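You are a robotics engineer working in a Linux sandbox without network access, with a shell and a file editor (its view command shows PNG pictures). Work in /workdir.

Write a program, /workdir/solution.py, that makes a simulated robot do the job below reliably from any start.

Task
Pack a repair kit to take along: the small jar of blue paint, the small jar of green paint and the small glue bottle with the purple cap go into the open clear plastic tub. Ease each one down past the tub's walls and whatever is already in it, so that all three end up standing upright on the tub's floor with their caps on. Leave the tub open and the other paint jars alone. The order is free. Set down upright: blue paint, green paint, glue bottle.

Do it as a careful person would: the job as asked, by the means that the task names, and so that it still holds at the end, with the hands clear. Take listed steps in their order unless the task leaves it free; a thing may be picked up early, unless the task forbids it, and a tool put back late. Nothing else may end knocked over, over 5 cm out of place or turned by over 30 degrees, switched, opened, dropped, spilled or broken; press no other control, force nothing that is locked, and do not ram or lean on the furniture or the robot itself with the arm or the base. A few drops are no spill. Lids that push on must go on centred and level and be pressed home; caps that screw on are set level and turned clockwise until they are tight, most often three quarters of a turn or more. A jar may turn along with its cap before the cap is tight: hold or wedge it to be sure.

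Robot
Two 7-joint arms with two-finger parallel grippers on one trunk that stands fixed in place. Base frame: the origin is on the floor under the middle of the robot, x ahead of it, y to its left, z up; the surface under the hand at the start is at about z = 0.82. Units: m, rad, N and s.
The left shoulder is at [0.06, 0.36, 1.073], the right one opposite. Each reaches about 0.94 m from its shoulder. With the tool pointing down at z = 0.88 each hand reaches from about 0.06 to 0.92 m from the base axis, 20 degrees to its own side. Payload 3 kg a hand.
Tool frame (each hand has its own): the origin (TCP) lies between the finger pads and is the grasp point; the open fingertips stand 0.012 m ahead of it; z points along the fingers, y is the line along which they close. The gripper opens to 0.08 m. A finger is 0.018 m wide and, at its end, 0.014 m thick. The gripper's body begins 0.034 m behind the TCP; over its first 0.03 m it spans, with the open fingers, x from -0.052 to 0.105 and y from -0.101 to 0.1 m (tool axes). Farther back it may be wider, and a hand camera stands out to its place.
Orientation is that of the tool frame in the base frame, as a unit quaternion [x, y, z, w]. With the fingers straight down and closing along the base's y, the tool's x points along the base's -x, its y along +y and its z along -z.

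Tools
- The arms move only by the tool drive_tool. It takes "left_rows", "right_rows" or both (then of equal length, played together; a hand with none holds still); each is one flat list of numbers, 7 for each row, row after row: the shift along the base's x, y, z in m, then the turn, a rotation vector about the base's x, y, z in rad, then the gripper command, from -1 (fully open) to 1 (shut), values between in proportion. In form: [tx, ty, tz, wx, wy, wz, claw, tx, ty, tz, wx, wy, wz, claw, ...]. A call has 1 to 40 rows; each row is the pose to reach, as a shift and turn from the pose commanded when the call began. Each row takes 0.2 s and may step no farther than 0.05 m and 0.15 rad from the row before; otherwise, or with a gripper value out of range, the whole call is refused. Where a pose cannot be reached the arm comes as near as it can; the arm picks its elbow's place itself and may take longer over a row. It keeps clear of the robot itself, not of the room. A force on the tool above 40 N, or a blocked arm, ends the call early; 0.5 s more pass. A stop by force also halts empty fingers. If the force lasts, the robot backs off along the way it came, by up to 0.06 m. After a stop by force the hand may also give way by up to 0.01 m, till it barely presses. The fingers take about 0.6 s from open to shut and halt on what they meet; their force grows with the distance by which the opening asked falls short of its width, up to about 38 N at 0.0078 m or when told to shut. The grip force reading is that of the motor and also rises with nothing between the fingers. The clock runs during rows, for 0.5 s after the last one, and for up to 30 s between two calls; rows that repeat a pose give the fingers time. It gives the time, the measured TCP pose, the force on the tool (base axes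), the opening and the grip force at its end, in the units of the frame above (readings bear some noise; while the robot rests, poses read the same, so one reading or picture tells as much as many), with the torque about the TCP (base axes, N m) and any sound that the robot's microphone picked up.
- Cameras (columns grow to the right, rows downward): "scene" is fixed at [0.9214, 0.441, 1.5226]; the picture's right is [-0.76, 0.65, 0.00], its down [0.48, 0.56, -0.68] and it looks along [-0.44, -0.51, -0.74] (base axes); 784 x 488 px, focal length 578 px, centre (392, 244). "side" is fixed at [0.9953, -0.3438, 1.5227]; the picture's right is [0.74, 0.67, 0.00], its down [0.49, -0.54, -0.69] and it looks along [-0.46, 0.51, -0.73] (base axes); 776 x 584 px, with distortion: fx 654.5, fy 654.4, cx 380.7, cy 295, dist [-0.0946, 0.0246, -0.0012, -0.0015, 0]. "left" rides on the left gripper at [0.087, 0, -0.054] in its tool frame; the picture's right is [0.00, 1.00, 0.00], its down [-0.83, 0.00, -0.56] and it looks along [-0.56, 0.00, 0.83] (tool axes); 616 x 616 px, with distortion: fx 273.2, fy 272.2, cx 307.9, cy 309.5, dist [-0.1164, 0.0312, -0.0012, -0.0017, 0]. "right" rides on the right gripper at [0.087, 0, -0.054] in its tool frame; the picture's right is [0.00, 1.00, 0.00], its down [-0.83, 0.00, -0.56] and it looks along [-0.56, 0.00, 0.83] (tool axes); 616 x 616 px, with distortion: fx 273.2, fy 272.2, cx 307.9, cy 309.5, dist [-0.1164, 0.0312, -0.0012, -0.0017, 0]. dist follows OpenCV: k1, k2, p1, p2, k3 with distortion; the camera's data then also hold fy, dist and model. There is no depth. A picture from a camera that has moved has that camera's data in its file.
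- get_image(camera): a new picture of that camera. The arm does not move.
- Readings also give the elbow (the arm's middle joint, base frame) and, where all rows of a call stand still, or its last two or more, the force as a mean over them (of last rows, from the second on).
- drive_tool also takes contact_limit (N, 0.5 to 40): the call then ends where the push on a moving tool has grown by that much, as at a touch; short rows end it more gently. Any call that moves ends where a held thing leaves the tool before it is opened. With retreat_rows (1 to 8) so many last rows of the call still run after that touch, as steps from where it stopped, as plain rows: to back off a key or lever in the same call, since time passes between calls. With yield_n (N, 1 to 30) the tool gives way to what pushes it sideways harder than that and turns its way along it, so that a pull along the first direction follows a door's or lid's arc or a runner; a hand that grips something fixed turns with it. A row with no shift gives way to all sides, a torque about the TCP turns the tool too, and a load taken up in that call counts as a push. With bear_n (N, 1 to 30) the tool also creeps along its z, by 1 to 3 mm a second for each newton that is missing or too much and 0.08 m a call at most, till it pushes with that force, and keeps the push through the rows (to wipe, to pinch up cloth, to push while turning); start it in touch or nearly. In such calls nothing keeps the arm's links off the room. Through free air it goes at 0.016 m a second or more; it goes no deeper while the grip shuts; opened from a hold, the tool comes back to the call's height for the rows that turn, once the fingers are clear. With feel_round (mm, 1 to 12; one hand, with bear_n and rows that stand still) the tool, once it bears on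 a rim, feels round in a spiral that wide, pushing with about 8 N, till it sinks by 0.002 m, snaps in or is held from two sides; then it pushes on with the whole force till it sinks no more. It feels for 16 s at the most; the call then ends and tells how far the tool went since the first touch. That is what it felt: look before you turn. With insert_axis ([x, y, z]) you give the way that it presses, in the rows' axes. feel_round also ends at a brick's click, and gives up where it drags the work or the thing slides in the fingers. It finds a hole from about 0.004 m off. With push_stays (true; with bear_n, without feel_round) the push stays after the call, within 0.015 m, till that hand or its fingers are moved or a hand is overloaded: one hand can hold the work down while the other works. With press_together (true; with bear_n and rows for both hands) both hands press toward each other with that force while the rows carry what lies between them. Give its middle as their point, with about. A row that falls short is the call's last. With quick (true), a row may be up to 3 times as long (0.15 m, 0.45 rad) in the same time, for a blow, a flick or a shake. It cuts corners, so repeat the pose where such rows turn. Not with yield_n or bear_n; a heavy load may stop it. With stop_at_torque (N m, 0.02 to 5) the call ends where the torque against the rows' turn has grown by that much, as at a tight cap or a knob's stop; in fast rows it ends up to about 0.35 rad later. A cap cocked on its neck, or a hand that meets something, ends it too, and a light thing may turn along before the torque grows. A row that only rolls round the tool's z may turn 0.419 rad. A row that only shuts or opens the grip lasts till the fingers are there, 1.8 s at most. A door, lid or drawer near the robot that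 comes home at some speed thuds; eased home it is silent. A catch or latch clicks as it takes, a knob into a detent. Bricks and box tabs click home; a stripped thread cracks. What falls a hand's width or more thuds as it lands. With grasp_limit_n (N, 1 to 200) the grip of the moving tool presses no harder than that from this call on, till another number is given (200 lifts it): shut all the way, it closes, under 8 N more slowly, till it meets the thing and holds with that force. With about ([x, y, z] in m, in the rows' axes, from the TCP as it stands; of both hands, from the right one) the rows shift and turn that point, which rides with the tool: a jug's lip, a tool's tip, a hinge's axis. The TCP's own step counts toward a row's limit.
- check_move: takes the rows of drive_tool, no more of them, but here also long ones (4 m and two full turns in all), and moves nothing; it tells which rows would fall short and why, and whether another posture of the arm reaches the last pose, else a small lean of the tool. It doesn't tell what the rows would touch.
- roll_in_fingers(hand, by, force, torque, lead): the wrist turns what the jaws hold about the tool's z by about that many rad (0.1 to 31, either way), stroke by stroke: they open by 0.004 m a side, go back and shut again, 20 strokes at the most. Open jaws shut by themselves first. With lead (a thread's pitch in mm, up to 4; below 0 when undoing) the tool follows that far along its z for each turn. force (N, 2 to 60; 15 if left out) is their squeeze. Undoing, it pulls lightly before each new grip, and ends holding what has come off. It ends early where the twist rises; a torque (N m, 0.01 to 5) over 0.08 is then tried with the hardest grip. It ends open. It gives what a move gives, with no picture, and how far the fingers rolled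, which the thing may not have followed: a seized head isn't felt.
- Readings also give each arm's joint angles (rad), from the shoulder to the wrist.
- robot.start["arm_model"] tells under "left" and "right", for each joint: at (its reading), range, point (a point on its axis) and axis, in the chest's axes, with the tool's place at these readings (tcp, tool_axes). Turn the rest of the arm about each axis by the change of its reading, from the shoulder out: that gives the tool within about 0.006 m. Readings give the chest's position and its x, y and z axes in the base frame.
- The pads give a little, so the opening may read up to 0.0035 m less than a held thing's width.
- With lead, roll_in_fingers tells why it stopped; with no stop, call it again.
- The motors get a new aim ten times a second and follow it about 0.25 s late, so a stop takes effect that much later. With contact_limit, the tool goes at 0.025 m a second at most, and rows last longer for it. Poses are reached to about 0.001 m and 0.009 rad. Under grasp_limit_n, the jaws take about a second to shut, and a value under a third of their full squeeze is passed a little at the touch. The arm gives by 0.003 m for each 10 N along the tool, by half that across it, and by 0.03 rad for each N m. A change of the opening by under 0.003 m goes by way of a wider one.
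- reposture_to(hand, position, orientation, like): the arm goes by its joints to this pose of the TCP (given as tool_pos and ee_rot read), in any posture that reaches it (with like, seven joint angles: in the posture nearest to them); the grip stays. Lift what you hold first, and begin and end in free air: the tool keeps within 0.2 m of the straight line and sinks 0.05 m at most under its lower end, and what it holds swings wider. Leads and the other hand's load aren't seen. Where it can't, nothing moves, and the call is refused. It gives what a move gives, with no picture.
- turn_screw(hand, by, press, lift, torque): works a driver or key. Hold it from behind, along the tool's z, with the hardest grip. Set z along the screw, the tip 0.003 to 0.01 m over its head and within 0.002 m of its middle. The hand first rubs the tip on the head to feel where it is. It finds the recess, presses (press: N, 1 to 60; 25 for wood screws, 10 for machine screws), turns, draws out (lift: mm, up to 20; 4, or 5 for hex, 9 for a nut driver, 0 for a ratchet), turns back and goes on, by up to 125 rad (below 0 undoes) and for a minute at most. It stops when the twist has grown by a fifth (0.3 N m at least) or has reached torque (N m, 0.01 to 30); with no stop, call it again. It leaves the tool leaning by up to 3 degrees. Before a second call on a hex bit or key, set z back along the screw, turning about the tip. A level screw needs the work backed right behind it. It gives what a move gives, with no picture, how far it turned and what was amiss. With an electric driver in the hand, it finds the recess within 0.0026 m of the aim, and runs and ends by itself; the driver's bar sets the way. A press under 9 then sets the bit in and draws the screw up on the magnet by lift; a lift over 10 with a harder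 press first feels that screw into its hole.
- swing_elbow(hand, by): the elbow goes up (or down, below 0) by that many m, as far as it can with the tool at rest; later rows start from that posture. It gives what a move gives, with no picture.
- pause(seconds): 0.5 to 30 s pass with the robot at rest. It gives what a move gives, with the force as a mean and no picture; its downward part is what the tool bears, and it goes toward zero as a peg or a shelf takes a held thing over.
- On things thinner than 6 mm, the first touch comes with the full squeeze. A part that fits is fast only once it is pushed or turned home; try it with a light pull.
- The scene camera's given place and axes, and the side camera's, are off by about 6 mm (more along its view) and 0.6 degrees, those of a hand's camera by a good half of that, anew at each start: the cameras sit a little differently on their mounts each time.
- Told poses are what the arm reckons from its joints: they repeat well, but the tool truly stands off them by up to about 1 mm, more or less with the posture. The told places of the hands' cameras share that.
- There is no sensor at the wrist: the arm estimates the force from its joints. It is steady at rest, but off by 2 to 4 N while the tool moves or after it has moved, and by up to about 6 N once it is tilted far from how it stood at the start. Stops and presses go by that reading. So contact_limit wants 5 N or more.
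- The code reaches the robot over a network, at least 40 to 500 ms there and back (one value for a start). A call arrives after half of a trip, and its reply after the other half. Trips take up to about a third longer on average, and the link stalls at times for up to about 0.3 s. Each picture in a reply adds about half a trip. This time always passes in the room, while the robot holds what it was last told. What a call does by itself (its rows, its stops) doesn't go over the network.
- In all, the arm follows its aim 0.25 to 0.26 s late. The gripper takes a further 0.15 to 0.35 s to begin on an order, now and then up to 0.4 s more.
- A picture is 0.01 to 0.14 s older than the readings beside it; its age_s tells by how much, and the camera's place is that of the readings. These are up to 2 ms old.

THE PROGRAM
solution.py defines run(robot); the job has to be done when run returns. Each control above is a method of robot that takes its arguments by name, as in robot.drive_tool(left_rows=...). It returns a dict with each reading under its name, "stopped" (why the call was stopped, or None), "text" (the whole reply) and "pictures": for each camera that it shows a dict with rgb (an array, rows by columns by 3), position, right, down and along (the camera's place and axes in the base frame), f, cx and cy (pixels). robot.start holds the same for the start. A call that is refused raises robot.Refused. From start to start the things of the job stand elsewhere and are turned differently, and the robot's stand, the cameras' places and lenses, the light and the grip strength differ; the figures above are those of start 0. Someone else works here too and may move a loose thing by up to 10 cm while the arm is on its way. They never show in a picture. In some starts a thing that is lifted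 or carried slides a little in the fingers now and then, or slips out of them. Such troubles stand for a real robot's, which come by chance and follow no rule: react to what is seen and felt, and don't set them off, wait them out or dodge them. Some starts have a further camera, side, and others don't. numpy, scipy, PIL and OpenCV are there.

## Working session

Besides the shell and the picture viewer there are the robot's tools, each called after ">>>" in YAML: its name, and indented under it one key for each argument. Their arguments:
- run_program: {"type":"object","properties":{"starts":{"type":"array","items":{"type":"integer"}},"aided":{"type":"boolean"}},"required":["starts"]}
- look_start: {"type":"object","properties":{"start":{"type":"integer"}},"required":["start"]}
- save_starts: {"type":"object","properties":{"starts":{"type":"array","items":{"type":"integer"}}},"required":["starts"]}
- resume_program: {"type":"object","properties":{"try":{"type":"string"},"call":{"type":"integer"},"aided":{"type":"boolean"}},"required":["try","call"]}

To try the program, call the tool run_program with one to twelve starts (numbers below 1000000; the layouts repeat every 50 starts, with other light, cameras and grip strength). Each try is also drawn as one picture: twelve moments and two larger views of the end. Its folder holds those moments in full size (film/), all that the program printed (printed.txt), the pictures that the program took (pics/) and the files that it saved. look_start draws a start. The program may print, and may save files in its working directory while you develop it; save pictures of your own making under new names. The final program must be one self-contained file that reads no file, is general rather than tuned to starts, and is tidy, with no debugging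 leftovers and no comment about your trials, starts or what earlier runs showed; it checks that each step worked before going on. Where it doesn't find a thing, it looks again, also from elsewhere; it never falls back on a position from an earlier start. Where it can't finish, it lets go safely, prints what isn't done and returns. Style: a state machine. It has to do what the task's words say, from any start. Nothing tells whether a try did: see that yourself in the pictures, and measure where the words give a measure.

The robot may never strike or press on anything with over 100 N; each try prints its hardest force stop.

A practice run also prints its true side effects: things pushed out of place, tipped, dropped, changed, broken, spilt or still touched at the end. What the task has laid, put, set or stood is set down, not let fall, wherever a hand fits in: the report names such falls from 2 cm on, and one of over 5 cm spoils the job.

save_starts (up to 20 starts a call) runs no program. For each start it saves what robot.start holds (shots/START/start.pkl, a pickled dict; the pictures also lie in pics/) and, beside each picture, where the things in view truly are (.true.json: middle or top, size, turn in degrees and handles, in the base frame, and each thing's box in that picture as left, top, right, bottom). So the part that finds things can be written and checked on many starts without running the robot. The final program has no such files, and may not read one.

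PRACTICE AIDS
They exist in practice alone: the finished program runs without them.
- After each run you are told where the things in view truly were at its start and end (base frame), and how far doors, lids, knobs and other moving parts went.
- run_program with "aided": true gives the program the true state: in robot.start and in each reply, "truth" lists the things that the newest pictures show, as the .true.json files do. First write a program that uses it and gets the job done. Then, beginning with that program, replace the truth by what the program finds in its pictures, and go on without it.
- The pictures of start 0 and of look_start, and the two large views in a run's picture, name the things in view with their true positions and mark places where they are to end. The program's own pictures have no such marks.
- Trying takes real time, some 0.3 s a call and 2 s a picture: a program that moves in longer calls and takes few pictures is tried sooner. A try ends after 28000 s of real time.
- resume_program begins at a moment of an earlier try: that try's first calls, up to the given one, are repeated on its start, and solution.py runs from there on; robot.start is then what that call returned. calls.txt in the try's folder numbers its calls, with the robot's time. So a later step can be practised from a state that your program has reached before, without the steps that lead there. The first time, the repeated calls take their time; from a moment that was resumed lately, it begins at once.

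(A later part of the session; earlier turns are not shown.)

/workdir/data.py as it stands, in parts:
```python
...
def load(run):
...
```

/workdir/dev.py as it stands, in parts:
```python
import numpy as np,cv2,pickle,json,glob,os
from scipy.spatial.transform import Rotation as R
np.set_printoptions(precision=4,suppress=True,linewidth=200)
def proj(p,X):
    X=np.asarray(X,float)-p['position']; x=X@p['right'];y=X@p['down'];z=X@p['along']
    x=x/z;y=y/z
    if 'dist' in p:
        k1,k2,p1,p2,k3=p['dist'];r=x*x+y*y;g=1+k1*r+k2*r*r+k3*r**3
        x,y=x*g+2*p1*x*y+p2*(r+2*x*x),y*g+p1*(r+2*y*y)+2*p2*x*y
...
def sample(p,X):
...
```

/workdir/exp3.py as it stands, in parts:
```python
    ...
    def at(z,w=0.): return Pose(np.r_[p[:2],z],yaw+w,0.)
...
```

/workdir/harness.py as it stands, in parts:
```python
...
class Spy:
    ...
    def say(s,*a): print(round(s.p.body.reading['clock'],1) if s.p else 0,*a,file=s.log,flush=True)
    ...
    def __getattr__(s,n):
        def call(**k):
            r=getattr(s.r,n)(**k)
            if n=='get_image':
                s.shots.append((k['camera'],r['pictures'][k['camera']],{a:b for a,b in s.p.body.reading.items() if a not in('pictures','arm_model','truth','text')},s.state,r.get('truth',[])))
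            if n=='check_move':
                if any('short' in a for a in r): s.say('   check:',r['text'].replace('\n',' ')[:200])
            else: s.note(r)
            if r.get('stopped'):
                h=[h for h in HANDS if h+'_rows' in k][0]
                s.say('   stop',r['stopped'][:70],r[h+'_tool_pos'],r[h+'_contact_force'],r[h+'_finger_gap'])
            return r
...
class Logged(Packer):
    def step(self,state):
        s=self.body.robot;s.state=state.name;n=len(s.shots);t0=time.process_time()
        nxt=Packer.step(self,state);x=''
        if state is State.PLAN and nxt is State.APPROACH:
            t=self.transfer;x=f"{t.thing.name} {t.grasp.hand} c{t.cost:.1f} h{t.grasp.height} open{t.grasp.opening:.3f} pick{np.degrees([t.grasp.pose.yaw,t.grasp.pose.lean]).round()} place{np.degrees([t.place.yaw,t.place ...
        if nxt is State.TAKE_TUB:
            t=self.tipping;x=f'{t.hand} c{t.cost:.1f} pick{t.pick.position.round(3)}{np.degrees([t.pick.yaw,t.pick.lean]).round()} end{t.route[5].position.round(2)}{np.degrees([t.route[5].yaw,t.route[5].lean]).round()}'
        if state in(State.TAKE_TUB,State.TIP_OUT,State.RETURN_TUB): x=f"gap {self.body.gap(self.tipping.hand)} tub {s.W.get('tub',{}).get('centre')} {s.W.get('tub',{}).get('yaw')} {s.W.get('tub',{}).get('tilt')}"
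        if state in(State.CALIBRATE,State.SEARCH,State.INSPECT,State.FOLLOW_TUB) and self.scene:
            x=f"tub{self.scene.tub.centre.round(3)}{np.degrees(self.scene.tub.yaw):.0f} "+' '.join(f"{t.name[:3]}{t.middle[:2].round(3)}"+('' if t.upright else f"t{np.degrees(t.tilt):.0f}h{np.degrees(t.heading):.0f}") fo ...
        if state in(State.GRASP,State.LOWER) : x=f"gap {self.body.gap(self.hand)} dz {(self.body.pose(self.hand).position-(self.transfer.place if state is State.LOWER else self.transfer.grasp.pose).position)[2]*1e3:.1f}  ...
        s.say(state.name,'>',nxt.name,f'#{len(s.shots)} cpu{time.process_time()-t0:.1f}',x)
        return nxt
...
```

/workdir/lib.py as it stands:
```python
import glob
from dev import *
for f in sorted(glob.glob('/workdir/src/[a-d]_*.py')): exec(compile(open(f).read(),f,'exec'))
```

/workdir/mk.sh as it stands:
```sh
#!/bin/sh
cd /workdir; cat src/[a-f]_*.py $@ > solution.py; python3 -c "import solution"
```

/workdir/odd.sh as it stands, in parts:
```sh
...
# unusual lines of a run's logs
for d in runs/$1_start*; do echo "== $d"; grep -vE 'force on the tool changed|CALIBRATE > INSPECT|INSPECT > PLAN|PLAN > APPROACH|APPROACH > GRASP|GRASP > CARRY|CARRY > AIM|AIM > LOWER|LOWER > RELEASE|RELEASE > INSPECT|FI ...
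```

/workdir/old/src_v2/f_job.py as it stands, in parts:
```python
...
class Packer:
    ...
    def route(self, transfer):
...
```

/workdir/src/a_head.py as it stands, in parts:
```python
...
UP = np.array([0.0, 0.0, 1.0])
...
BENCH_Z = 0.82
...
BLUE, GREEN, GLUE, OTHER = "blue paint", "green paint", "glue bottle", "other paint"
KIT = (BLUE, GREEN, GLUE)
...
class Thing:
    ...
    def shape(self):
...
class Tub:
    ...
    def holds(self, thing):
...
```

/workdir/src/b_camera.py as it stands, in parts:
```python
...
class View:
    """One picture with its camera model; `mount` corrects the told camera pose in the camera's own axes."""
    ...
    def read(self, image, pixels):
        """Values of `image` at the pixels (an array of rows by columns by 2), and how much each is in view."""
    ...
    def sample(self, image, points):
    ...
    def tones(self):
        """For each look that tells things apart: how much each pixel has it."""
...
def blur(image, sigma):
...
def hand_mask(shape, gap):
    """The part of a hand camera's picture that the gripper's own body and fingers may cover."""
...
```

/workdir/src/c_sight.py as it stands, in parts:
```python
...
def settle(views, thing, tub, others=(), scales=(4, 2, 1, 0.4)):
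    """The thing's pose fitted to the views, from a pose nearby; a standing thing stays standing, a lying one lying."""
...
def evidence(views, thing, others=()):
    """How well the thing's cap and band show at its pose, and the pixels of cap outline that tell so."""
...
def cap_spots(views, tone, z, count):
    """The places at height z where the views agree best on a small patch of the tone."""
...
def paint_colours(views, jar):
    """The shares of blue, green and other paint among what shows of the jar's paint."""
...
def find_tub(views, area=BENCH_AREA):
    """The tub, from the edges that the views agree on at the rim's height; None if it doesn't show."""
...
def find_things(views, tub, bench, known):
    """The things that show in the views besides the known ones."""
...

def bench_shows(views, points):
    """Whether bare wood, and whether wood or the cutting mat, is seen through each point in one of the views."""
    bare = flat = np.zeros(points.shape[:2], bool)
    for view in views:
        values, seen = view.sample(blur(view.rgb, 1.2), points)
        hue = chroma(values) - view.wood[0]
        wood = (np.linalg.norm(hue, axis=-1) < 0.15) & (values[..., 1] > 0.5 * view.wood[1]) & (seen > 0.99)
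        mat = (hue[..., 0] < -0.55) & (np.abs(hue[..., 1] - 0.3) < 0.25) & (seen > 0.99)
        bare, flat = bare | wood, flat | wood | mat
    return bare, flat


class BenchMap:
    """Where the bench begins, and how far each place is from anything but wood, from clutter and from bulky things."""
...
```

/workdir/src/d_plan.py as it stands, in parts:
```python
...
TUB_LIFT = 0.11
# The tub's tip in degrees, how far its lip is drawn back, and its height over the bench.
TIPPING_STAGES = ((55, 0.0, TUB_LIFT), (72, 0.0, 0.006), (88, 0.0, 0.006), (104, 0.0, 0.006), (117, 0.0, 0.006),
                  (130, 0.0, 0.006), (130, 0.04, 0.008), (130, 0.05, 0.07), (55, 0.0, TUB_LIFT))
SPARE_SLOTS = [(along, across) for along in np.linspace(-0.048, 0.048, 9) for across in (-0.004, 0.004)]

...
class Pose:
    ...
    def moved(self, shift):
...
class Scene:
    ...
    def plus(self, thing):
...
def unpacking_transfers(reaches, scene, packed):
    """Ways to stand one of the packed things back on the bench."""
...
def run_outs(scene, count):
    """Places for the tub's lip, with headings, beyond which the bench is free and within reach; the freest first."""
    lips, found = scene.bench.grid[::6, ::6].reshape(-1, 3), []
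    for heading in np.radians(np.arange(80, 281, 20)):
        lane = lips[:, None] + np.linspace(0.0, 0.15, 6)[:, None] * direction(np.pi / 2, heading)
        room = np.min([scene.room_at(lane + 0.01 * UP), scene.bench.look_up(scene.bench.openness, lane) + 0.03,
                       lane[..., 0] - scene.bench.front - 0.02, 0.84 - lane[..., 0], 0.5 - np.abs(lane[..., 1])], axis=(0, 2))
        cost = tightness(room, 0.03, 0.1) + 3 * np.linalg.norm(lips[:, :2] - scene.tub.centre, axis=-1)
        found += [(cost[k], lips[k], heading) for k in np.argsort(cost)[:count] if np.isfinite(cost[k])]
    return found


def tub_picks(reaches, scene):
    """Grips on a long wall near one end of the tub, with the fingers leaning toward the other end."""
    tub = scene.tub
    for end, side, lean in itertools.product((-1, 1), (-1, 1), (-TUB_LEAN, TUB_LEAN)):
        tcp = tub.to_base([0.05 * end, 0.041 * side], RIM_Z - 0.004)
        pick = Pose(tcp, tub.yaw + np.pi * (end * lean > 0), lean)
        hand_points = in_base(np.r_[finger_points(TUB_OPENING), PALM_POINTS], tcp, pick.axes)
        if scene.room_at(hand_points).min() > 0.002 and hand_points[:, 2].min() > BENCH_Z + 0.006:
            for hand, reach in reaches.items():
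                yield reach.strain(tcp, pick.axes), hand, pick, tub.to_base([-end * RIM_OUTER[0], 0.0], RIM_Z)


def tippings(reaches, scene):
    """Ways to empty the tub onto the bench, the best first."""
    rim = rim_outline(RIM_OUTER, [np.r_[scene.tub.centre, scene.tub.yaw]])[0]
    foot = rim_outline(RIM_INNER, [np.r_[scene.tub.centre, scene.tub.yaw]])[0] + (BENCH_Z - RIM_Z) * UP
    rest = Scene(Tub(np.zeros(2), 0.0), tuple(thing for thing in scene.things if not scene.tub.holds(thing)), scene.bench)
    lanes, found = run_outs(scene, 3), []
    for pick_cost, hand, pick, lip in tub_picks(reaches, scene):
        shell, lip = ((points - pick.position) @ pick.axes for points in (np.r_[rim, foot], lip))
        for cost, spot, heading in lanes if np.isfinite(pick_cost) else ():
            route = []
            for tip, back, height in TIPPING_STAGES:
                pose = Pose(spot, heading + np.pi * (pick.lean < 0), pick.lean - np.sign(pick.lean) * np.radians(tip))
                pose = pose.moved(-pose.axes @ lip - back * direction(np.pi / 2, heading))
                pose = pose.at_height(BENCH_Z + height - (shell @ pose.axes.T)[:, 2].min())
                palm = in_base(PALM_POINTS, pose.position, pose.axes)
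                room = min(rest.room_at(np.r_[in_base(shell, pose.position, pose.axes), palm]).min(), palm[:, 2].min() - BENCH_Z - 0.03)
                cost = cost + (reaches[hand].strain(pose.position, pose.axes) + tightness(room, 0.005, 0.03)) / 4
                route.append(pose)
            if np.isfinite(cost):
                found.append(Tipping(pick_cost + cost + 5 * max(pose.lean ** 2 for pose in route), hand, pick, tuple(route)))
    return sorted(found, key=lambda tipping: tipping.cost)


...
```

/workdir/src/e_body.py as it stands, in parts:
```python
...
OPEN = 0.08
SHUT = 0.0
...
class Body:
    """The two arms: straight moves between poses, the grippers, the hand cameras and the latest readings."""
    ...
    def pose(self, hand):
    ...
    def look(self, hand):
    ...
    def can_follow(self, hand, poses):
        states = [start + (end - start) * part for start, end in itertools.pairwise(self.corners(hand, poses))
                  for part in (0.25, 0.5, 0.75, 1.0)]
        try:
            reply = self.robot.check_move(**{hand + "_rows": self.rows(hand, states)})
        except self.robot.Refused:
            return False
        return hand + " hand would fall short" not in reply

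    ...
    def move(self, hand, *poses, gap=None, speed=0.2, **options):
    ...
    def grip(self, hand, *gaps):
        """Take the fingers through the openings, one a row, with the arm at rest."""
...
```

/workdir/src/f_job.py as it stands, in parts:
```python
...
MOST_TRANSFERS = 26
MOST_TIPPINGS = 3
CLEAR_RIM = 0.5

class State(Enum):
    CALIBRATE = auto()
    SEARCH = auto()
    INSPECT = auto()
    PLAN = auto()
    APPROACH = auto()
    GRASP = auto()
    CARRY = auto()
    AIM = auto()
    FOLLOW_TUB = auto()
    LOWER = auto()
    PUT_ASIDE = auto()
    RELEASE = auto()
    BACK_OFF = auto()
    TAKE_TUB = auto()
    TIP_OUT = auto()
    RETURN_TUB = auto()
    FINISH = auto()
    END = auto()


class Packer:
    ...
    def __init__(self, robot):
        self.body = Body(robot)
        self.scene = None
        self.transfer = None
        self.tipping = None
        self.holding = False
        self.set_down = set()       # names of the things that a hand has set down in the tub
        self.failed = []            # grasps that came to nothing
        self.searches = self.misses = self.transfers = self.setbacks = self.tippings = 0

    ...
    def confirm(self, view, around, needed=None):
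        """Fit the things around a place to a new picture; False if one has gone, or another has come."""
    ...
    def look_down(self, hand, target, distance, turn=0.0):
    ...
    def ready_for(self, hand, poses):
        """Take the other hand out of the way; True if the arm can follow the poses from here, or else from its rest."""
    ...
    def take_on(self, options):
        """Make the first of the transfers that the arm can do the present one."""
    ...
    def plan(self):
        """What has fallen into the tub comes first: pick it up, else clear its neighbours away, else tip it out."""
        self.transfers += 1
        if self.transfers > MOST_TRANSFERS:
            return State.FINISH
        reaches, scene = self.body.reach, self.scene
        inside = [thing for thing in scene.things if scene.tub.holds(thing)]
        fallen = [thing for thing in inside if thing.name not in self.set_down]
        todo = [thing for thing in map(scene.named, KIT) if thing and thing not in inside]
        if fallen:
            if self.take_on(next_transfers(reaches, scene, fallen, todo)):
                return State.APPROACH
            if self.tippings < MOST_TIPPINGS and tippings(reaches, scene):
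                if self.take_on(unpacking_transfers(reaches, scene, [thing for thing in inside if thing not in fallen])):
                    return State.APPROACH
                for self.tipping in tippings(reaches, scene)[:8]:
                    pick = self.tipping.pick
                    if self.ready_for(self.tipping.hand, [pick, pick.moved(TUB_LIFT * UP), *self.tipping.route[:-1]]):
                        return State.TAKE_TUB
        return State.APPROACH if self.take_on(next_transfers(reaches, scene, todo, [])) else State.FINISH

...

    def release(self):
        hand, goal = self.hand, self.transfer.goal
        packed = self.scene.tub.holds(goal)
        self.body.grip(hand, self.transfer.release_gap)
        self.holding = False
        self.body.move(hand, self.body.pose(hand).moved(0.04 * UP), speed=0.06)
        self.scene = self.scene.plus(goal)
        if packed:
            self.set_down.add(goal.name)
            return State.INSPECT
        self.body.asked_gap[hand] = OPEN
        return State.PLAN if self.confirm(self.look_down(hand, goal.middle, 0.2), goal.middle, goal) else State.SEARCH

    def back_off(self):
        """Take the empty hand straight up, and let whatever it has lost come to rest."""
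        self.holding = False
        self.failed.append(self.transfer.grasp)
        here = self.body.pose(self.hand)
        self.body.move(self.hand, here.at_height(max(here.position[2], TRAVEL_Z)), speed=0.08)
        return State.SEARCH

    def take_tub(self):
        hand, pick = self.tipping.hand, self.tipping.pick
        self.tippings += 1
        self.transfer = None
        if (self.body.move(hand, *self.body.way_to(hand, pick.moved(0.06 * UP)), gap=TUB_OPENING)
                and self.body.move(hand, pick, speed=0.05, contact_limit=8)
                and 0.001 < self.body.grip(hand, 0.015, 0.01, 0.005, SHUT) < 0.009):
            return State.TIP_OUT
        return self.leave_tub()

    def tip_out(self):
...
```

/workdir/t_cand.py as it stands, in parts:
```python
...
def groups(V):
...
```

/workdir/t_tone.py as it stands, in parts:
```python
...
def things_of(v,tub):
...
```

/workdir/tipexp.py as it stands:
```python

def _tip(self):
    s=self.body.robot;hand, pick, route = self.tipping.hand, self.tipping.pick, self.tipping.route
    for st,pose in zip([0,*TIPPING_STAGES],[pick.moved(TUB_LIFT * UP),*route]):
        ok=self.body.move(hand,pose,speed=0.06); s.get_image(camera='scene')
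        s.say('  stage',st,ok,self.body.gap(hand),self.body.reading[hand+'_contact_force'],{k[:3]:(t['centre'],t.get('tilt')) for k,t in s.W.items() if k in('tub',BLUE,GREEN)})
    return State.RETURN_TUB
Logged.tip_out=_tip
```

>>> run_program:
  starts: [2]
  aided: true

```text
start 2: the program ran to its end; ended at 556 s after 338 calls; force stops 0; side effects: none; picture: runs/021_start2/film.png
truly, at the start (base frame, m): slate blue paint pot middle [0.7, 0.25, 0.845], turned -90.0 degrees; carry box top [0.7, 0.11, 0.824], turned 63.0 degrees; moss green paint pot middle [0.7, -0.13, 0.845], turned -90.0 degrees; super glue bottle middle [0.66, -0.23, 0.862], turned -90.0 degrees; super glue cap middle [0.66, -0.23, 0.892], turned -90.0 degrees; slate blue pot lid middle [0.7, 0.25, 0.868], turned -90.0 degrees; yellow ochre pot lid middle [0.66, 0.35, 0.868], turned -90.0 degrees; yellow ochre paint pot middle [0.66, 0.35, 0.845], turned -90.0 degrees; storage tub middle [0.7, 0.11, 0.85], turned 63.0 degrees; moss green pot lid middle [0.7, -0.13, 0.868], turned -90.0 degrees; lid middle [0.68, -0.5, 0.833], turned -90.0 degrees; pigment dish middle [0.85, -0.24, 0.826], turned -90.0 degrees; primer spray button middle [0.88, -0.535, 0.972], slid to -0.0 (shut 0.0, open 0.003); scouring sponge middle [0.88, -0.43, 0.836]; pencil middle [0.94, 0.315, 0.824], turned 2.0 degrees; glued barrier rail middle [0.94, 0.109, 0.836], turned -106.0 degrees
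truly, at the end (base frame, m): slate blue paint pot middle [0.7, 0.25, 0.845], turned -90.0 degrees; carry box top [0.7, 0.11, 0.824], turned 63.0 degrees; moss green paint pot middle [0.7, -0.13, 0.845], turned -90.0 degrees; super glue bottle middle [0.671, -0.232, 0.862], turned -78.0 degrees; super glue cap middle [0.671, -0.232, 0.892], turned -78.0 degrees; moss green pot lid middle [0.7, -0.13, 0.868], turned -90.0 degrees; pigment dish middle [0.85, -0.24, 0.826], turned -90.0 degrees; slate blue pot lid middle [0.7, 0.25, 0.868], turned -90.0 degrees; lid middle [0.68, -0.5, 0.833], turned -90.0 degrees; yellow ochre pot lid middle [0.66, 0.35, 0.868], turned -90.0 degrees; brown paint dish middle [0.94, -0.24, 0.826], turned -90.0 degrees; red paint brush middle [0.93, -0.31, 0.825], turned 0.0 degrees; scouring sponge middle [0.88, -0.43, 0.836]; yellow ochre paint pot middle [0.66, 0.35, 0.845], turned -90.0 degrees; black pigment brush middle [0.93, -0.345, 0.825], turned 0.0 degrees; storage tub middle [0.7, 0.11, 0.85], turned 63.0 degrees
truly, parts that move: primer spray button slides from 0 (shut) to 3 (open) mm: -0 at the start, -0 to -0 on the way, -0 at the end
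```

```bash
cd /workdir && ls runs | tail -1; grep -E 'HANGS|free|fell' runs/021_start2/log.txt; wc -l runs/021_start2/log.txt
```

```text
021_start2
0.0762 0.54 gap 0.0198 HANGS
    down dz -12.3 [-0.2, -0.2, 1.1] free (array([ 0.661, -0.232,  0.863]), 1)
0.0765 0.01 gap 0.0198 HANGS
    twist dz -1.4 [-0.7, 0.7, 0.7] free (array([ 0.664, -0.221,  0.862]), 0)
0.0759 0.17 gap 0.0198 HANGS
    down dz 0.5 [-0.4, -0.7, 2.8] free (array([ 0.669, -0.23 ,  0.863]), 0)
48 runs/021_start2/log.txt
```

```bash
cd /workdir && python3 - <<'E'
s=open('src/c_sight.py').read()
s=s.replace('''def bench_shows(''','''def came_along(before, after, thing):
    """Whether the thing has moved with the camera between two views, rather than stayed where it was."""
    across = np.cross(thing.axis, before.origin - thing.middle)
    across *= thing.shape.radius / np.linalg.norm(across)
    points = (thing.foot + np.linspace(-0.003, thing.shape.height, 60)[:, None, None] * thing.axis
              + np.linspace(-0.7, 0.7, 15)[:, None] * across + 0.7 * np.cross(across, thing.axis))
    first, seen = before.sample(blur(before.rgb, 1.5), points)
    misfits = []
    for shift in (0.0, after.origin - before.origin):
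        second, still_seen = after.sample(blur(after.rgb, 1.5), points + shift)
        change = np.abs(np.log((second + 10) / (first + 10))).sum(axis=-1)
        misfits.append((change * seen * still_seen).sum() / ((seen * still_seen).sum() + 1))
    return misfits[1] < 0.8 * misfits[0]


def bench_shows(''')
open('src/c_sight.py','w').write(s)
E
cat > t_hang.py <<'E'
from lib import *
src=open('src/c_sight.py').read(); a=src.index('def came_along'); exec(src[a:src.index('def bench_shows')].replace('return misfits[1] < 0.8 * misfits[0]','return np.round(misfits,3)'))
for r in ('018_start0','021_start2'):
    for a,b,q,h,g in pickle.load(open(f'runs/{r}/pairs.pkl','rb')):
        V=[View(p,None,hand_mask(p['rgb'].shape,g)) for p in(a,b)]
        print(h,came_along(*V,Thing(GLUE,np.r_[q[:2],BENCH_Z],UP)))
E
python3 t_hang.py
```

```text
False [0.259 1.539]
False [0.423 1.475]
False [0.736 1.632]
True [1.352 0.46 ]
True [1.352 0.281]
False [0.538 1.657]
False [0.327 1.483]
True [1.261 0.451]
True [1.29  0.309]
```

```bash
cd /workdir
python3 - <<'E'
s=open('src/f_job.py').read()
s=s.replace("    RELEASE = auto()\n","    RELEASE = auto()\n    WITHDRAW = auto()\n    SHAKE_OFF = auto()\n")
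a=s.index('    def release(self)'); b=s.index('    def back_off')
s=s[:a]+'''    def release(self):
        self.body.grip(self.hand, self.transfer.release_gap)
        self.holding, self.setbacks = False, 0
        return State.WITHDRAW

    def withdraw(self):
        """Lift the open hand off the thing, and see that the thing stays behind and stands as it should."""
        hand, goal, low = self.hand, self.transfer.goal, self.body.pose(self.hand)
        before = self.look(hand)
        self.body.move(hand, low.moved(0.015 * UP), speed=0.05)
        if came_along(before, self.look(hand), goal) and self.setbacks < 4:
            self.body.move(hand, low, speed=0.05, contact_limit=8)
            return State.SHAKE_OFF
        self.body.move(hand, low.moved(0.04 * UP), speed=0.08)
        self.scene = self.scene.plus(goal)
        if self.scene.tub.holds(goal):
            self.set_down.add(goal.name)
            return State.INSPECT
        self.body.asked_gap[hand] = OPEN
        return State.PLAN if self.confirm(self.look_down(hand, goal.middle, 0.2), goal.middle, goal) else State.SEARCH

    def shake_off(self):
        """Free a thing that clings to a pad: press it lightly on its support and twist the open hand."""
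        self.setbacks += 1
        low = self.body.pose(self.hand)
        self.body.move(self.hand, low.moved(-0.002 * self.setbacks * UP), speed=0.02, contact_limit=8)
        pressed = self.body.pose(self.hand)
        self.body.move(self.hand, *(replace(pressed, yaw=pressed.yaw + turn) for turn in (0.2, -0.2, 0.0)), low, speed=0.1)
        return State.WITHDRAW

'''+s[b:]
a=s.index('        if fallen:\n'); b=s.index('        return State.APPROACH if self.take_on(next_transfers(reaches, scene, todo, []))')
s=s[:a]+'''        if fallen and self.take_on(next_transfers(reaches, scene, fallen, todo)):
            return State.APPROACH
        if fallen and self.unpackings < MOST_UNPACKINGS:
            if self.take_on(unpacking_transfers(reaches, scene, [thing for thing in inside if thing not in fallen])):
                self.unpackings += 1
                return State.APPROACH
        if fallen and self.tippings < MOST_TIPPINGS:
            for self.tipping in tippings(reaches, scene)[:10]:
                pick = self.tipping.pick
                if self.ready_for(self.tipping.hand, [pick, pick.moved(TUB_LIFT * UP), *self.tipping.route[:-1]]):
                    return State.TAKE_TUB
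'''+s[b:]
s=s.replace("MOST_TIPPINGS = 3\n","MOST_UNPACKINGS = 4\nMOST_TIPPINGS = 3\n").replace("self.setbacks = self.tippings = 0","self.setbacks = self.unpackings = self.tippings = 0")
open('src/f_job.py','w').write(s)
s=open('src/e_body.py').read()
s=s.replace("for part in (0.25, 0.5, 0.75, 1.0)]","for part in (1 / 3, 2 / 3, 1.0)]")
open('src/e_body.py','w').write(s)
s=open('harness.py').read()
s=s.replace("            r=getattr(s.r,n)(**k)\n","            try: r=getattr(s.r,n)(**k)\n            except s.r.Refused as e: s.say('   refused',n,str(e)[:150]);raise\n")
open('harness.py','w').write(s)
open('tipexp.py','a').write('''
_w=Logged.withdraw
def _w2(self):
    r=_w(self)
    if self.tippings==0: self.set_down.clear()
    return r
Logged.withdraw=_w2
_nt=next_transfers
def next_transfers(reaches,scene,todo,later):
    return [] if any(scene.tub.holds(t) for t in todo) else _nt(reaches,scene,todo,later)
_lt=Logged.leave_tub
def _lt2(self): _lt(self); return State.FINISH
Logged.leave_tub=_lt2
''')
E
sed -i "s/LOWER > RELEASE|RELEASE > INSPECT/LOWER > RELEASE.*dz -?[0-2]\\\\.|RELEASE > WITHDRAW|WITHDRAW > INSPECT/" odd.sh; cat odd.sh; ./mk.sh harness.py tipexp.py
```

```text
#!/bin/sh
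# unusual lines of a run's logs
for d in runs/$1_start*; do echo "== $d"; grep -vE 'force on the tool changed|CALIBRATE > INSPECT|INSPECT > PLAN|PLAN > APPROACH|APPROACH > GRASP|GRASP > CARRY|CARRY > AIM|AIM > LOWER|LOWER > RELEASE.*dz -?[0-2]\.|RELEASE > WITHDRAW|WITHDRAW > INSPECT|FINISH|END' $d/log.txt | cut -c1-${2:-170}; done
```

>>> run_program:
  starts: [16,12]
  aided: true

```text
start 16: the program ran to its end; ended at 82 s after 42 calls; force stops 0; side effects: none; picture: runs/022_start16/film.png
truly, at the start (base frame, m): slate blue paint pot middle [0.7, 0.3, 0.845], turned -90.0 degrees; carry box top [0.729, 0.075, 0.824], turned -177.0 degrees; moss green paint pot middle [0.7, -0.08, 0.845], turned -90.0 degrees; super glue bottle middle [0.66, -0.18, 0.862], turned -90.0 degrees; yellow ochre pot lid middle [0.66, 0.4, 0.868], turned -90.0 degrees; super glue cap middle [0.66, -0.18, 0.892], turned -90.0 degrees; slate blue pot lid middle [0.7, 0.3, 0.868], turned -90.0 degrees; yellow ochre paint pot middle [0.66, 0.4, 0.845], turned -90.0 degrees; moss green pot lid middle [0.7, -0.08, 0.868], turned -90.0 degrees; pigment dish middle [0.85, -0.19, 0.826], turned -90.0 degrees; storage tub middle [0.729, 0.075, 0.85], turned -177.0 degrees; lid middle [0.68, -0.45, 0.833], turned -90.0 degrees; primer spray button middle [0.88, -0.485, 0.972], slid to -0.0 (shut 0.0, open 0.003)
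truly, at the end (base frame, m): slate blue paint pot middle [0.726, 0.078, 0.849], turned -116.0 degrees; carry box top [0.722, 0.081, 0.824], turned -169.0 degrees; moss green paint pot middle [0.7, -0.08, 0.845], turned -90.0 degrees; super glue bottle middle [0.66, -0.18, 0.862], turned -90.0 degrees; yellow ochre pot lid middle [0.66, 0.4, 0.868], turned -90.0 degrees; yellow ochre paint pot middle [0.66, 0.4, 0.845], turned -90.0 degrees; lid middle [0.68, -0.45, 0.833], turned -90.0 degrees; super glue cap middle [0.66, -0.18, 0.892], turned -90.0 degrees; primer spray button middle [0.88, -0.485, 0.972], slid to -0.0 (shut 0.0, open 0.003)
truly, parts that move: primer spray button slides from 0 (shut) to 3 (open) mm: -0 at the start, -0 to -0 on the way, -0 at the end
Not set down upright in the tub: blue paint, green paint, glue bottle

start 12: the program ran to its end; ended at 232 s after 111 calls; force stops 0; side effects: none; picture: runs/022_start12/film.png
truly, at the start (base frame, m): slate blue paint pot middle [0.7, 0.2, 0.845], turned -90.0 degrees; carry box top [0.733, 0.072, 0.824], turned -95.0 degrees; moss green paint pot middle [0.7, -0.18, 0.845], turned -90.0 degrees; super glue bottle middle [0.66, -0.28, 0.862], turned -90.0 degrees; super glue cap middle [0.66, -0.28, 0.892], turned -90.0 degrees; moss green pot lid middle [0.7, -0.18, 0.868], turned -90.0 degrees; yellow ochre pot lid middle [0.66, 0.3, 0.868], turned -90.0 degrees; slate blue pot lid middle [0.7, 0.2, 0.868], turned -90.0 degrees; yellow ochre paint pot middle [0.66, 0.3, 0.845], turned -90.0 degrees; storage tub middle [0.733, 0.072, 0.85], turned -95.0 degrees; lid middle [0.68, -0.55, 0.833], turned -90.0 degrees; pigment dish middle [0.85, -0.29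, 0.826], turned -90.0 degrees; scouring sponge middle [0.88, -0.48, 0.836]; brown paint dish middle [0.94, -0.29, 0.826], turned -90.0 degrees; red paint brush middle [0.93, -0.36, 0.825], turned 0.0 degrees
truly, at the end (base frame, m): slate blue paint pot middle [0.75, 0.104, 0.849], turned -31.0 degrees; carry box top [0.736, 0.064, 0.824], turned -103.0 degrees; moss green paint pot middle [0.739, 0.063, 0.849], turned -70.0 degrees; super glue bottle middle [0.66, -0.28, 0.862], turned -90.0 degrees; lid middle [0.68, -0.55, 0.833], turned -90.0 degrees; super glue cap middle [0.66, -0.28, 0.892], turned -90.0 degrees; yellow ochre pot lid middle [0.66, 0.3, 0.868], turned -90.0 degrees; yellow ochre paint pot middle [0.66, 0.3, 0.845], turned -90.0 degrees
truly, parts that move: height gauge head slides from 0 (shut) to 95 (open) mm: 60 at the start, 60 to 60 on the way, 60 at the end
Not set down upright in the tub: blue paint, green paint, glue bottle
```

```bash
cd /workdir && ./odd.sh 022 210; grep -h 'TAKE_TUB #' runs/022*/log.txt
```

```text
== runs/022_start12
43.3    stop stopped in row 8 (left hand): the held thing left the tool; the comman [0.6994, 0.1984, 0.9544] [0.5, 0.5, -1.6] 0.0
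45.6 CARRY > BACK_OFF #12 cpu0.0 
45.6    !moved blue paint [0.686, 0.255, 0.837] -> [0.683, 0.257, 0.837] yaw 151.0 tilt 90
47.2 BACK_OFF > SEARCH #12 cpu0.0 
53.0 SEARCH > INSPECT #16 cpu0.9 tub[0.732 0.071]85 gre[ 0.699 -0.181] glu[ 0.658 -0.281] oth[0.66 0.3 ] blu[0.683 0.258]t90h63
106.7 WITHDRAW > PLAN #22 cpu0.2 
145.2 WITHDRAW > PLAN #27 cpu0.3 
212.7 PLAN > TAKE_TUB #37 cpu0.5 right c14.3 pick[0.685 0.025 0.877][85. 48.] end[ 0.65 -0.11  0.93][140. -82.]
217.6    !moved tub [0.733, 0.072, 0.85] -> [0.732, 0.071, 0.85] yaw -95.0 tilt 0
221.0    !moved blue paint [0.736, 0.114, 0.849] -> [0.75, 0.104, 0.849] yaw -31.0 tilt 0
221.0    !moved green paint [0.733, 0.073, 0.849] -> [0.739, 0.063, 0.849] yaw -70.0 tilt 0
221.0    !moved tub [0.732, 0.071, 0.85] -> [0.736, 0.064, 0.85] yaw -103.0 tilt 0
== runs/022_start16
62.5 PLAN > TAKE_TUB #16 cpu1.3 left c13.4 pick[0.682 0.032 0.877][ 4. 48.] end[0.72 0.28 0.93][260. -82.]
71.1    !moved blue paint [0.729, 0.076, 0.849] -> [0.725, 0.078, 0.849] yaw -116.0 tilt 0
71.1    !moved tub [0.729, 0.075, 0.85] -> [0.722, 0.081, 0.85] yaw -169.0 tilt 0
212.7 PLAN > TAKE_TUB #37 cpu0.5 right c14.3 pick[0.685 0.025 0.877][85. 48.] end[ 0.65 -0.11  0.93][140. -82.]
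62.5 PLAN > TAKE_TUB #16 cpu1.3 left c13.4 pick[0.682 0.032 0.877][ 4. 48.] end[0.72 0.28 0.93][260. -82.]
```

```bash
cd /workdir
tail -7 runs/022_start16/log.txt | cut -c1-220; tail -9 runs/022_start12/log.txt | cut -c1-220; ls runs/022_start16/film
```

```text
62.5 INSPECT > PLAN #16 cpu0.2 tub[0.73  0.076]4 oth[0.661 0.401] gre[ 0.699 -0.079] glu[ 0.659 -0.179] blu[0.729 0.075]
62.5 PLAN > TAKE_TUB #16 cpu1.3 left c13.4 pick[0.682 0.032 0.877][ 4. 48.] end[0.72 0.28 0.93][260. -82.]
71.1    !moved blue paint [0.729, 0.076, 0.849] -> [0.725, 0.078, 0.849] yaw -116.0 tilt 0
71.1    !moved tub [0.729, 0.075, 0.85] -> [0.722, 0.081, 0.85] yaw -169.0 tilt 0
78.4 TAKE_TUB > FINISH #16 cpu0.0 gap 0.0195 tub [0.722, 0.081, 0.85] -169.0 0
82.1 FINISH > END #16 cpu0.0 
82.1 END {'blue paint': ([0.726, 0.078, 0.849], 0), 'green paint': ([0.7, -0.08, 0.845], 0), 'glue bottle': ([0.66, -0.18, 0.862], 0), 'other paint': ([0.66, 0.4, 0.845], 0), 'tub': ([0.722, 0.081, 0.85], 0)}
212.7 INSPECT > PLAN #37 cpu0.2 tub[0.73  0.071]85 glu[ 0.658 -0.281] oth[0.66 0.3 ] blu[0.735 0.114] gre[0.731 0.073]
212.7 PLAN > TAKE_TUB #37 cpu0.5 right c14.3 pick[0.685 0.025 0.877][85. 48.] end[ 0.65 -0.11  0.93][140. -82.]
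217.6    !moved tub [0.733, 0.072, 0.85] -> [0.732, 0.071, 0.85] yaw -95.0 tilt 0
221.0    !moved blue paint [0.736, 0.114, 0.849] -> [0.75, 0.104, 0.849] yaw -31.0 tilt 0
221.0    !moved green paint [0.733, 0.073, 0.849] -> [0.739, 0.063, 0.849] yaw -70.0 tilt 0
221.0    !moved tub [0.732, 0.071, 0.85] -> [0.736, 0.064, 0.85] yaw -103.0 tilt 0
227.7 TAKE_TUB > FINISH #37 cpu0.0 gap 0.0201 tub [0.736, 0.064, 0.85] -103.0 0
231.9 FINISH > END #37 cpu0.0 
231.9 END {'blue paint': ([0.75, 0.104, 0.849], 0), 'green paint': ([0.739, 0.063, 0.849], 0), 'glue bottle': ([0.66, -0.28, 0.862], 0), 'other paint': ([0.66, 0.3, 0.845], 0), 'tub': ([0.736, 0.064, 0.85], 0)}
00_0s.png
01_5s.png
02_12s.png
03_29s.png
04_35s.png
05_43s.png
06_54s.png
07_60s.png
08_68s.png
09_74s.png
10_82s.png
11_82s.png
```

```bash
cd /workdir && sed -i 's/\[0.05 \* end, 0.041 \* side\]/[0.037 * end, 0.041 * side]/' src/d_plan.py && python3 - <<'E'
s=open('/workdir/tipexp.py').read()
s+='''
_g=Body.grip
def _g2(self,hand,*gaps):
    r=_g(self,hand,*gaps)
    if self.robot.state=='TAKE_TUB': self.robot.say('   gap',r,self.reading[hand+'_grip_force'],self.pose(hand).position); self.robot.get_image(camera=hand)
    return r
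Body.grip=_g2
'''
open('/workdir/tipexp.py','w').write(s)
E
./mk.sh harness.py tipexp.py
```

```text
(no output)
```

>>> run_program:
  starts: [16]
  aided: true

```text
start 16: the program ran to its end; ended at 127 s after 68 calls; force stops 0; side effects: pot slate blue tipped; picture: runs/023_start16/film.png
truly, at the start (base frame, m): slate blue paint pot middle [0.7, 0.3, 0.845], turned -90.0 degrees; carry box top [0.729, 0.075, 0.824], turned -177.0 degrees; moss green paint pot middle [0.7, -0.08, 0.845], turned -90.0 degrees; super glue bottle middle [0.66, -0.18, 0.862], turned -90.0 degrees; yellow ochre pot lid middle [0.66, 0.4, 0.868], turned -90.0 degrees; super glue cap middle [0.66, -0.18, 0.892], turned -90.0 degrees; slate blue pot lid middle [0.7, 0.3, 0.868], turned -90.0 degrees; yellow ochre paint pot middle [0.66, 0.4, 0.845], turned -90.0 degrees; moss green pot lid middle [0.7, -0.08, 0.868], turned -90.0 degrees; pigment dish middle [0.85, -0.19, 0.826], turned -90.0 degrees; storage tub middle [0.729, 0.075, 0.85], turned -177.0 degrees; lid middle [0.68, -0.45, 0.833], turned -90.0 degrees; primer spray button middle [0.88, -0.485, 0.972], slid to -0.0 (shut 0.0, open 0.003)
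truly, at the end (base frame, m): slate blue paint pot middle [0.763, 0.297, 0.837], turned 175.0 degrees; carry box top [0.732, 0.073, 0.824], turned -176.0 degrees; moss green paint pot middle [0.7, -0.08, 0.845], turned -90.0 degrees; super glue bottle middle [0.66, -0.18, 0.862], turned -90.0 degrees; yellow ochre pot lid middle [0.66, 0.4, 0.868], turned -90.0 degrees; yellow ochre paint pot middle [0.66, 0.4, 0.845], turned -90.0 degrees; lid middle [0.68, -0.45, 0.833], turned -90.0 degrees; super glue cap middle [0.66, -0.18, 0.892], turned -90.0 degrees; primer spray button middle [0.88, -0.485, 0.972], slid to -0.0 (shut 0.0, open 0.003); slate blue pot lid middle [0.761, 0.275, 0.837], turned 175.0 degrees
truly, parts that move: primer spray button slides from 0 (shut) to 3 (open) mm: -0 at the start, -0 to -0 on the way, -0 at the end; height gauge head slides from 0 (shut) to 95 (open) mm: 60 at the start, 60 to 60 on the way, 60 at the end
Not set down upright in the tub: blue paint, green paint, glue bottle
```

```bash
cd /workdir && ./odd.sh 023 210
```

```text
== runs/023_start16
58.7 PLAN > TAKE_TUB #16 cpu1.0 left c13.6 pick[0.695 0.032 0.877][ 3. 48.] end[0.72 0.29 0.92][260. -82.]
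66.9    !moved tub [0.729, 0.075, 0.85] -> [0.729, 0.076, 0.851] yaw -177.0 tilt 1
69.8    gap 0.0076 21.1 [0.6955 0.0329 0.8776]
69.8 TAKE_TUB > TIP_OUT #17 cpu0.0 gap 0.0076 tub [0.729, 0.076, 0.851] -177.0 1
73.2   stage 0 True 0.0073 [-1.4, 1.2, -1.4] {'blu': ([0.727, 0.074, 0.954], 5), 'gre': ([0.7, -0.08, 0.845], 0), 'tub': ([0.729, 0.074, 0.955], 5)}
82.2   stage (55, 0.0, 0.11) True 0.0073 [0.1, -2.2, -1.1] {'blu': ([0.78, 0.392, 0.962], 60), 'gre': ([0.7, -0.08, 0.845], 0), 'tub': ([0.781, 0.424, 1.007], 55)}
85.6   stage (72, 0.0, 0.006) True 0.0073 [-0.4, -1.5, 0.4] {'blu': ([0.779, 0.39, 0.854], 77), 'gre': ([0.7, -0.08, 0.845], 0), 'tub': ([0.778, 0.407, 0.907], 72)}
87.9   stage (88, 0.0, 0.006) True 0.0073 [0.7, 0.3, 0.0] {'blu': ([0.778, 0.385, 0.851], 93), 'gre': ([0.7, -0.08, 0.845], 0), 'tub': ([0.774, 0.386, 0.906], 88)}
90.3   stage (104, 0.0, 0.006) True 0.0073 [-0.6, 0.3, -0.5] {'blu': ([0.763, 0.297, 0.837], 90), 'gre': ([0.7, -0.08, 0.845], 0), 'tub': ([0.771, 0.363, 0.913], 104)}
92.4   stage (117, 0.0, 0.006) True 0.0073 [0.4, 0.6, 0.4] {'blu': ([0.763, 0.297, 0.837], 90), 'gre': ([0.7, -0.08, 0.845], 0), 'tub': ([0.767, 0.344, 0.914], 117)}
94.5   stage (130, 0.0, 0.006) True 0.0073 [0.9, -0.2, 0.7] {'blu': ([0.763, 0.297, 0.837], 90), 'gre': ([0.7, -0.08, 0.845], 0), 'tub': ([0.764, 0.324, 0.911], 130)}
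96.7   stage (130, 0.04, 0.008) True 0.0073 [-0.2, 0.7, 0.2] {'blu': ([0.763, 0.297, 0.837], 90), 'gre': ([0.7, -0.08, 0.845], 0), 'tub': ([0.77, 0.364, 0.912], 130)}
99.2   stage (130, 0.05, 0.07) True 0.0073 [0.9, 0.2, 0.5] {'blu': ([0.763, 0.297, 0.837], 90), 'gre': ([0.7, -0.08, 0.845], 0), 'tub': ([0.773, 0.373, 0.974], 130)}
105.7   stage (55, 0.0, 0.11) True 0.0073 [0.3, -1.1, -0.9] {'blu': ([0.763, 0.297, 0.837], 90), 'gre': ([0.7, -0.08, 0.845], 0), 'tub': ([0.781, 0.42, 1.007], 51)}
105.7 TIP_OUT > RETURN_TUB #27 cpu0.2 gap 0.0073 tub [0.781, 0.42, 1.007] 80.0 51
```

```bash
cd /workdir
python3 - <<'E'
s=open('src/d_plan.py').read()
a=s.index('TIPPING_STAGES = '); b=s.index('SPARE_SLOTS =')
s=s[:a]+'''TIPPING_STAGES = ((55, 0.0, TUB_LIFT), (72, 0.0, 0.006), (88, 0.0, 0.006), (100, 0.0, 0.006), (112, 0.0, 0.006),
                  (112, 0.04, 0.008), (112, 0.04, 0.05), (55, 0.0, TUB_LIFT))
'''+s[b:]
s=s.replace("np.linspace(0.0, 0.15, 6)","np.linspace(0.02, 0.12, 5)")
s=s.replace("run_outs(scene, 3), []","run_outs(scene, 6), []")
open('src/d_plan.py','w').write(s)
s=open('src/f_job.py').read()
s=s.replace("0.001 < self.body.grip(hand, 0.015, 0.01, 0.005, SHUT) < 0.009","0.002 < self.body.grip(hand, 0.015, 0.01, 0.005, SHUT) < 0.011")
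open('src/f_job.py','w').write(s)
E
sed -i 's/route\[5\]/route[4]/g' harness.py t_tip.py; python3 t_tip.py | cut -c1-130 | awk '$0~/ n [0-4] /'
```

```text
(no output)
```

```bash
cd /workdir && python3 t_tip.py 2>&1| cut -c1-130 | sort -k9 -n | awk '{print}' | sed -n 1,30p | cut -d' ' -f1,5- | cut -c1-110
```

```text
1 picks 8 lanes 44 n 13 1.9s c10.7 right pick[175. -48.] end[ 0.68 -0.09  0.94][460.  64.]
10 picks 8 lanes 44 n 28 1.9s c9.6 left pick[-1. 48.] end[0.68 0.01 0.94][240. -64.]
11 picks 8 lanes 40 n 6 1.7s c11.3 right pick[192. -48.] end[ 0.68 -0.09  0.94][460.  64.]
12 picks 7 lanes 44 n 67 2.1s c9.1 left pick[ 85. -48.] end[0.68 0.34 0.94][320.  64.]
14 ] 128 picks 6 lanes 32 n 7 1.0s c9.9 left pick[308.  48.] end[0.71 0.18 0.94][280. -64.]
16 picks 8 lanes 44 n 71 1.9s c9.0 left pick[184. -48.] end[0.68 0.19 0.94][320.  64.]
17 picks 8 lanes 44 n 48 1.9s c8.2 left pick[10. 48.] end[0.68 0.21 0.94][280. -64.]
18 picks 3 lanes 32 n 6 0.5s c11.2 left pick[300.  48.] end[0.71 0.22 0.94][240. -64.]
19 picks 8 lanes 32 n 11 1.4s c11.3 right pick[24. 48.] end[ 0.68 -0.14  0.94][ 80. -64.]
2 63 picks 8 lanes 44 n 50 1.9s c9.2 left pick[243. -48.] end[0.72 0.29 0.94][280.  64.]
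20 84 picks 6 lanes 40 n 6 1.3s c11.0 left pick[ 84. -48.] end[0.69 0.14 0.94][280.  64.]
22 picks 7 lanes 44 n 71 1.7s c9.0 left pick[250. -48.] end[0.72 0.23 0.94][280.  64.]
23 picks 7 lanes 44 n 28 1.7s c10.2 left pick[265.  48.] end[ 0.63 -0.01  0.94][260. -64.]
24 picks 8 lanes 44 n 18 1.9s c8.8 left pick[18. 48.] end[0.68 0.07 0.94][240. -64.]
26 picks 8 lanes 32 n 14 1.4s c11.0 left pick[198. -48.] end[0.69 0.2  0.94][280.  64.]
27 picks 8 lanes 44 n 40 1.9s c8.8 left pick[202. -48.] end[0.66 0.14 0.94][280.  64.]
28 picks 7 lanes 44 n 29 1.6s c10.3 left pick[213. -48.] end[0.63 0.2  0.94][280.  64.]
5 51 picks 6 lanes 44 n 42 1.4s c9.2 left pick[231. -48.] end[0.68 0.18 0.94][300.  64.]
6 picks 5 lanes 44 n 45 1.2s c9.5 left pick[273.  48.] end[0.65 0.09 0.94][280. -64.]
7 picks 8 lanes 32 n 16 1.4s c10.0 left pick[207. -48.] end[0.69 0.17 0.94][280.  64.]
8 picks 9 lanes 44 n 8 2.1s c9.6 left pick[36. 48.] end[0.68 0.01 0.94][240. -64.]
9 picks 4 lanes 32 n 5 0.7s c10.6 right pick[154. -48.] end[ 0.68 -0.09  0.94][460.  64.]
21 173 picks 8 lanes 32 n 25 1.4s c9.4 left pick[353.  48.] end[0.72 0.17 0.94][260. -64.]
29 -0.01] 45 picks 4 lanes 40 n 12 0.9s c9.1 left pick[225. -48.] end[0.71 0.16 0.94][260.  64.]
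0 101 picks 5 lanes 44 n 33 1.2s c9.0 left pick[281. -48.] end[0.72 0.23 0.94][280.  64.]
13 93 picks 5 lanes 44 n 35 1.2s c9.9 left pick[273.  48.] end[0.62 0.09 0.94][280. -64.]
15 2 picks 8 lanes 44 n 7 1.9s c8.8 left pick[ 2. 48.] end[0.69 0.05 0.94][260. -64.]
25 32 picks 6 lanes 44 n 53 1.4s c8.8 left pick[212. -48.] end[0.65 0.09 0.94][300.  64.]
3 99 picks 5 lanes 44 n 22 1.2s c8.8 left pick[279. -48.] end[0.68 0.21 0.94][300.  64.]
4 84 picks 6 lanes 44 n 30 1.4s c8.4 left pick[264. -48.] end[0.65 0.15 0.94][300.  64.]
```

```bash
cd /workdir && sed -n 1,14p t_tone.py; cat > t_miss.py <<'E'
from t_cand import *
run=sys.argv[1]; V,M=load('runs/'+run); B=None
for n,g in groups(V):
    tub=find_tub(g); B=BenchMap(g,tub,B); T=things_of(g[-1]); T=T if isinstance(T,dict) else {t.name:t for t in T}
    F=find_things(g,tub,B,[]); s=f'{n} found '+' '.join(t.name[:3]+('' if t.upright else '_') for t in F)
    for k,t in T.items():
        if k in KIT and not t.upright:
            best=max((settle(g,Thing(k,t.middle-t.shape.height/2*a,a),tub) for a in (t.axis,t.axis*[-1,-1,1])),key=lambda f:evidence(g,f)[0])
            z=BENCH_Z+.002+t.shape.radius; sp=cap_spots(g,t.shape.tones[0],z,30); d=[np.linalg.norm(p-best.at(t.shape.cap_middle)[:2]) for p in sp]
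            s+=f' | {k[:3]} ev{evidence(g,best).round(2)} spot#{np.argmin(d)} d{min(d)*1e3:.0f} col{paint_colours(g,best).round(2)}'
    print(s)
E
python3 t_miss.py 014_start2
```

```text
from data import *
import sys, lib
from multiprocessing import Pool
def things_of(v,tub):
    out=[]
    for k in (BLUE,GREEN,GLUE,OTHER):
        t=v.truth.get(k)
        if t is None or t['centre'][2]>.875 : continue
        if np.linalg.norm(np.array(t['centre'])-v.reading[v.hand+'_tool_pos'])<.04: continue
        if not t.get('tilt'): out.append(true_thing(v,k))
        elif t['tilt']>80:
            c=np.array(t['centre']);o=[]
            for h in np.radians([t['yaw']+90,t['yaw']-90]):
                a=direction(np.pi/2,h); o.append(Thing(k,c-a*(.025 if k!=GLUE else .042),a))Traceback (most recent call last):
  File "/workdir/t_miss.py", line 4, in <module>
    tub=find_tub(g); B=BenchMap(g,tub,B); T=things_of(g[-1]); T=T if isinstance(T,dict) else {t.name:t for t in T}
                                            ~~~~~~~~~^^^^^^^
TypeError: things_of() missing 1 required positional argument: 'tub'
```

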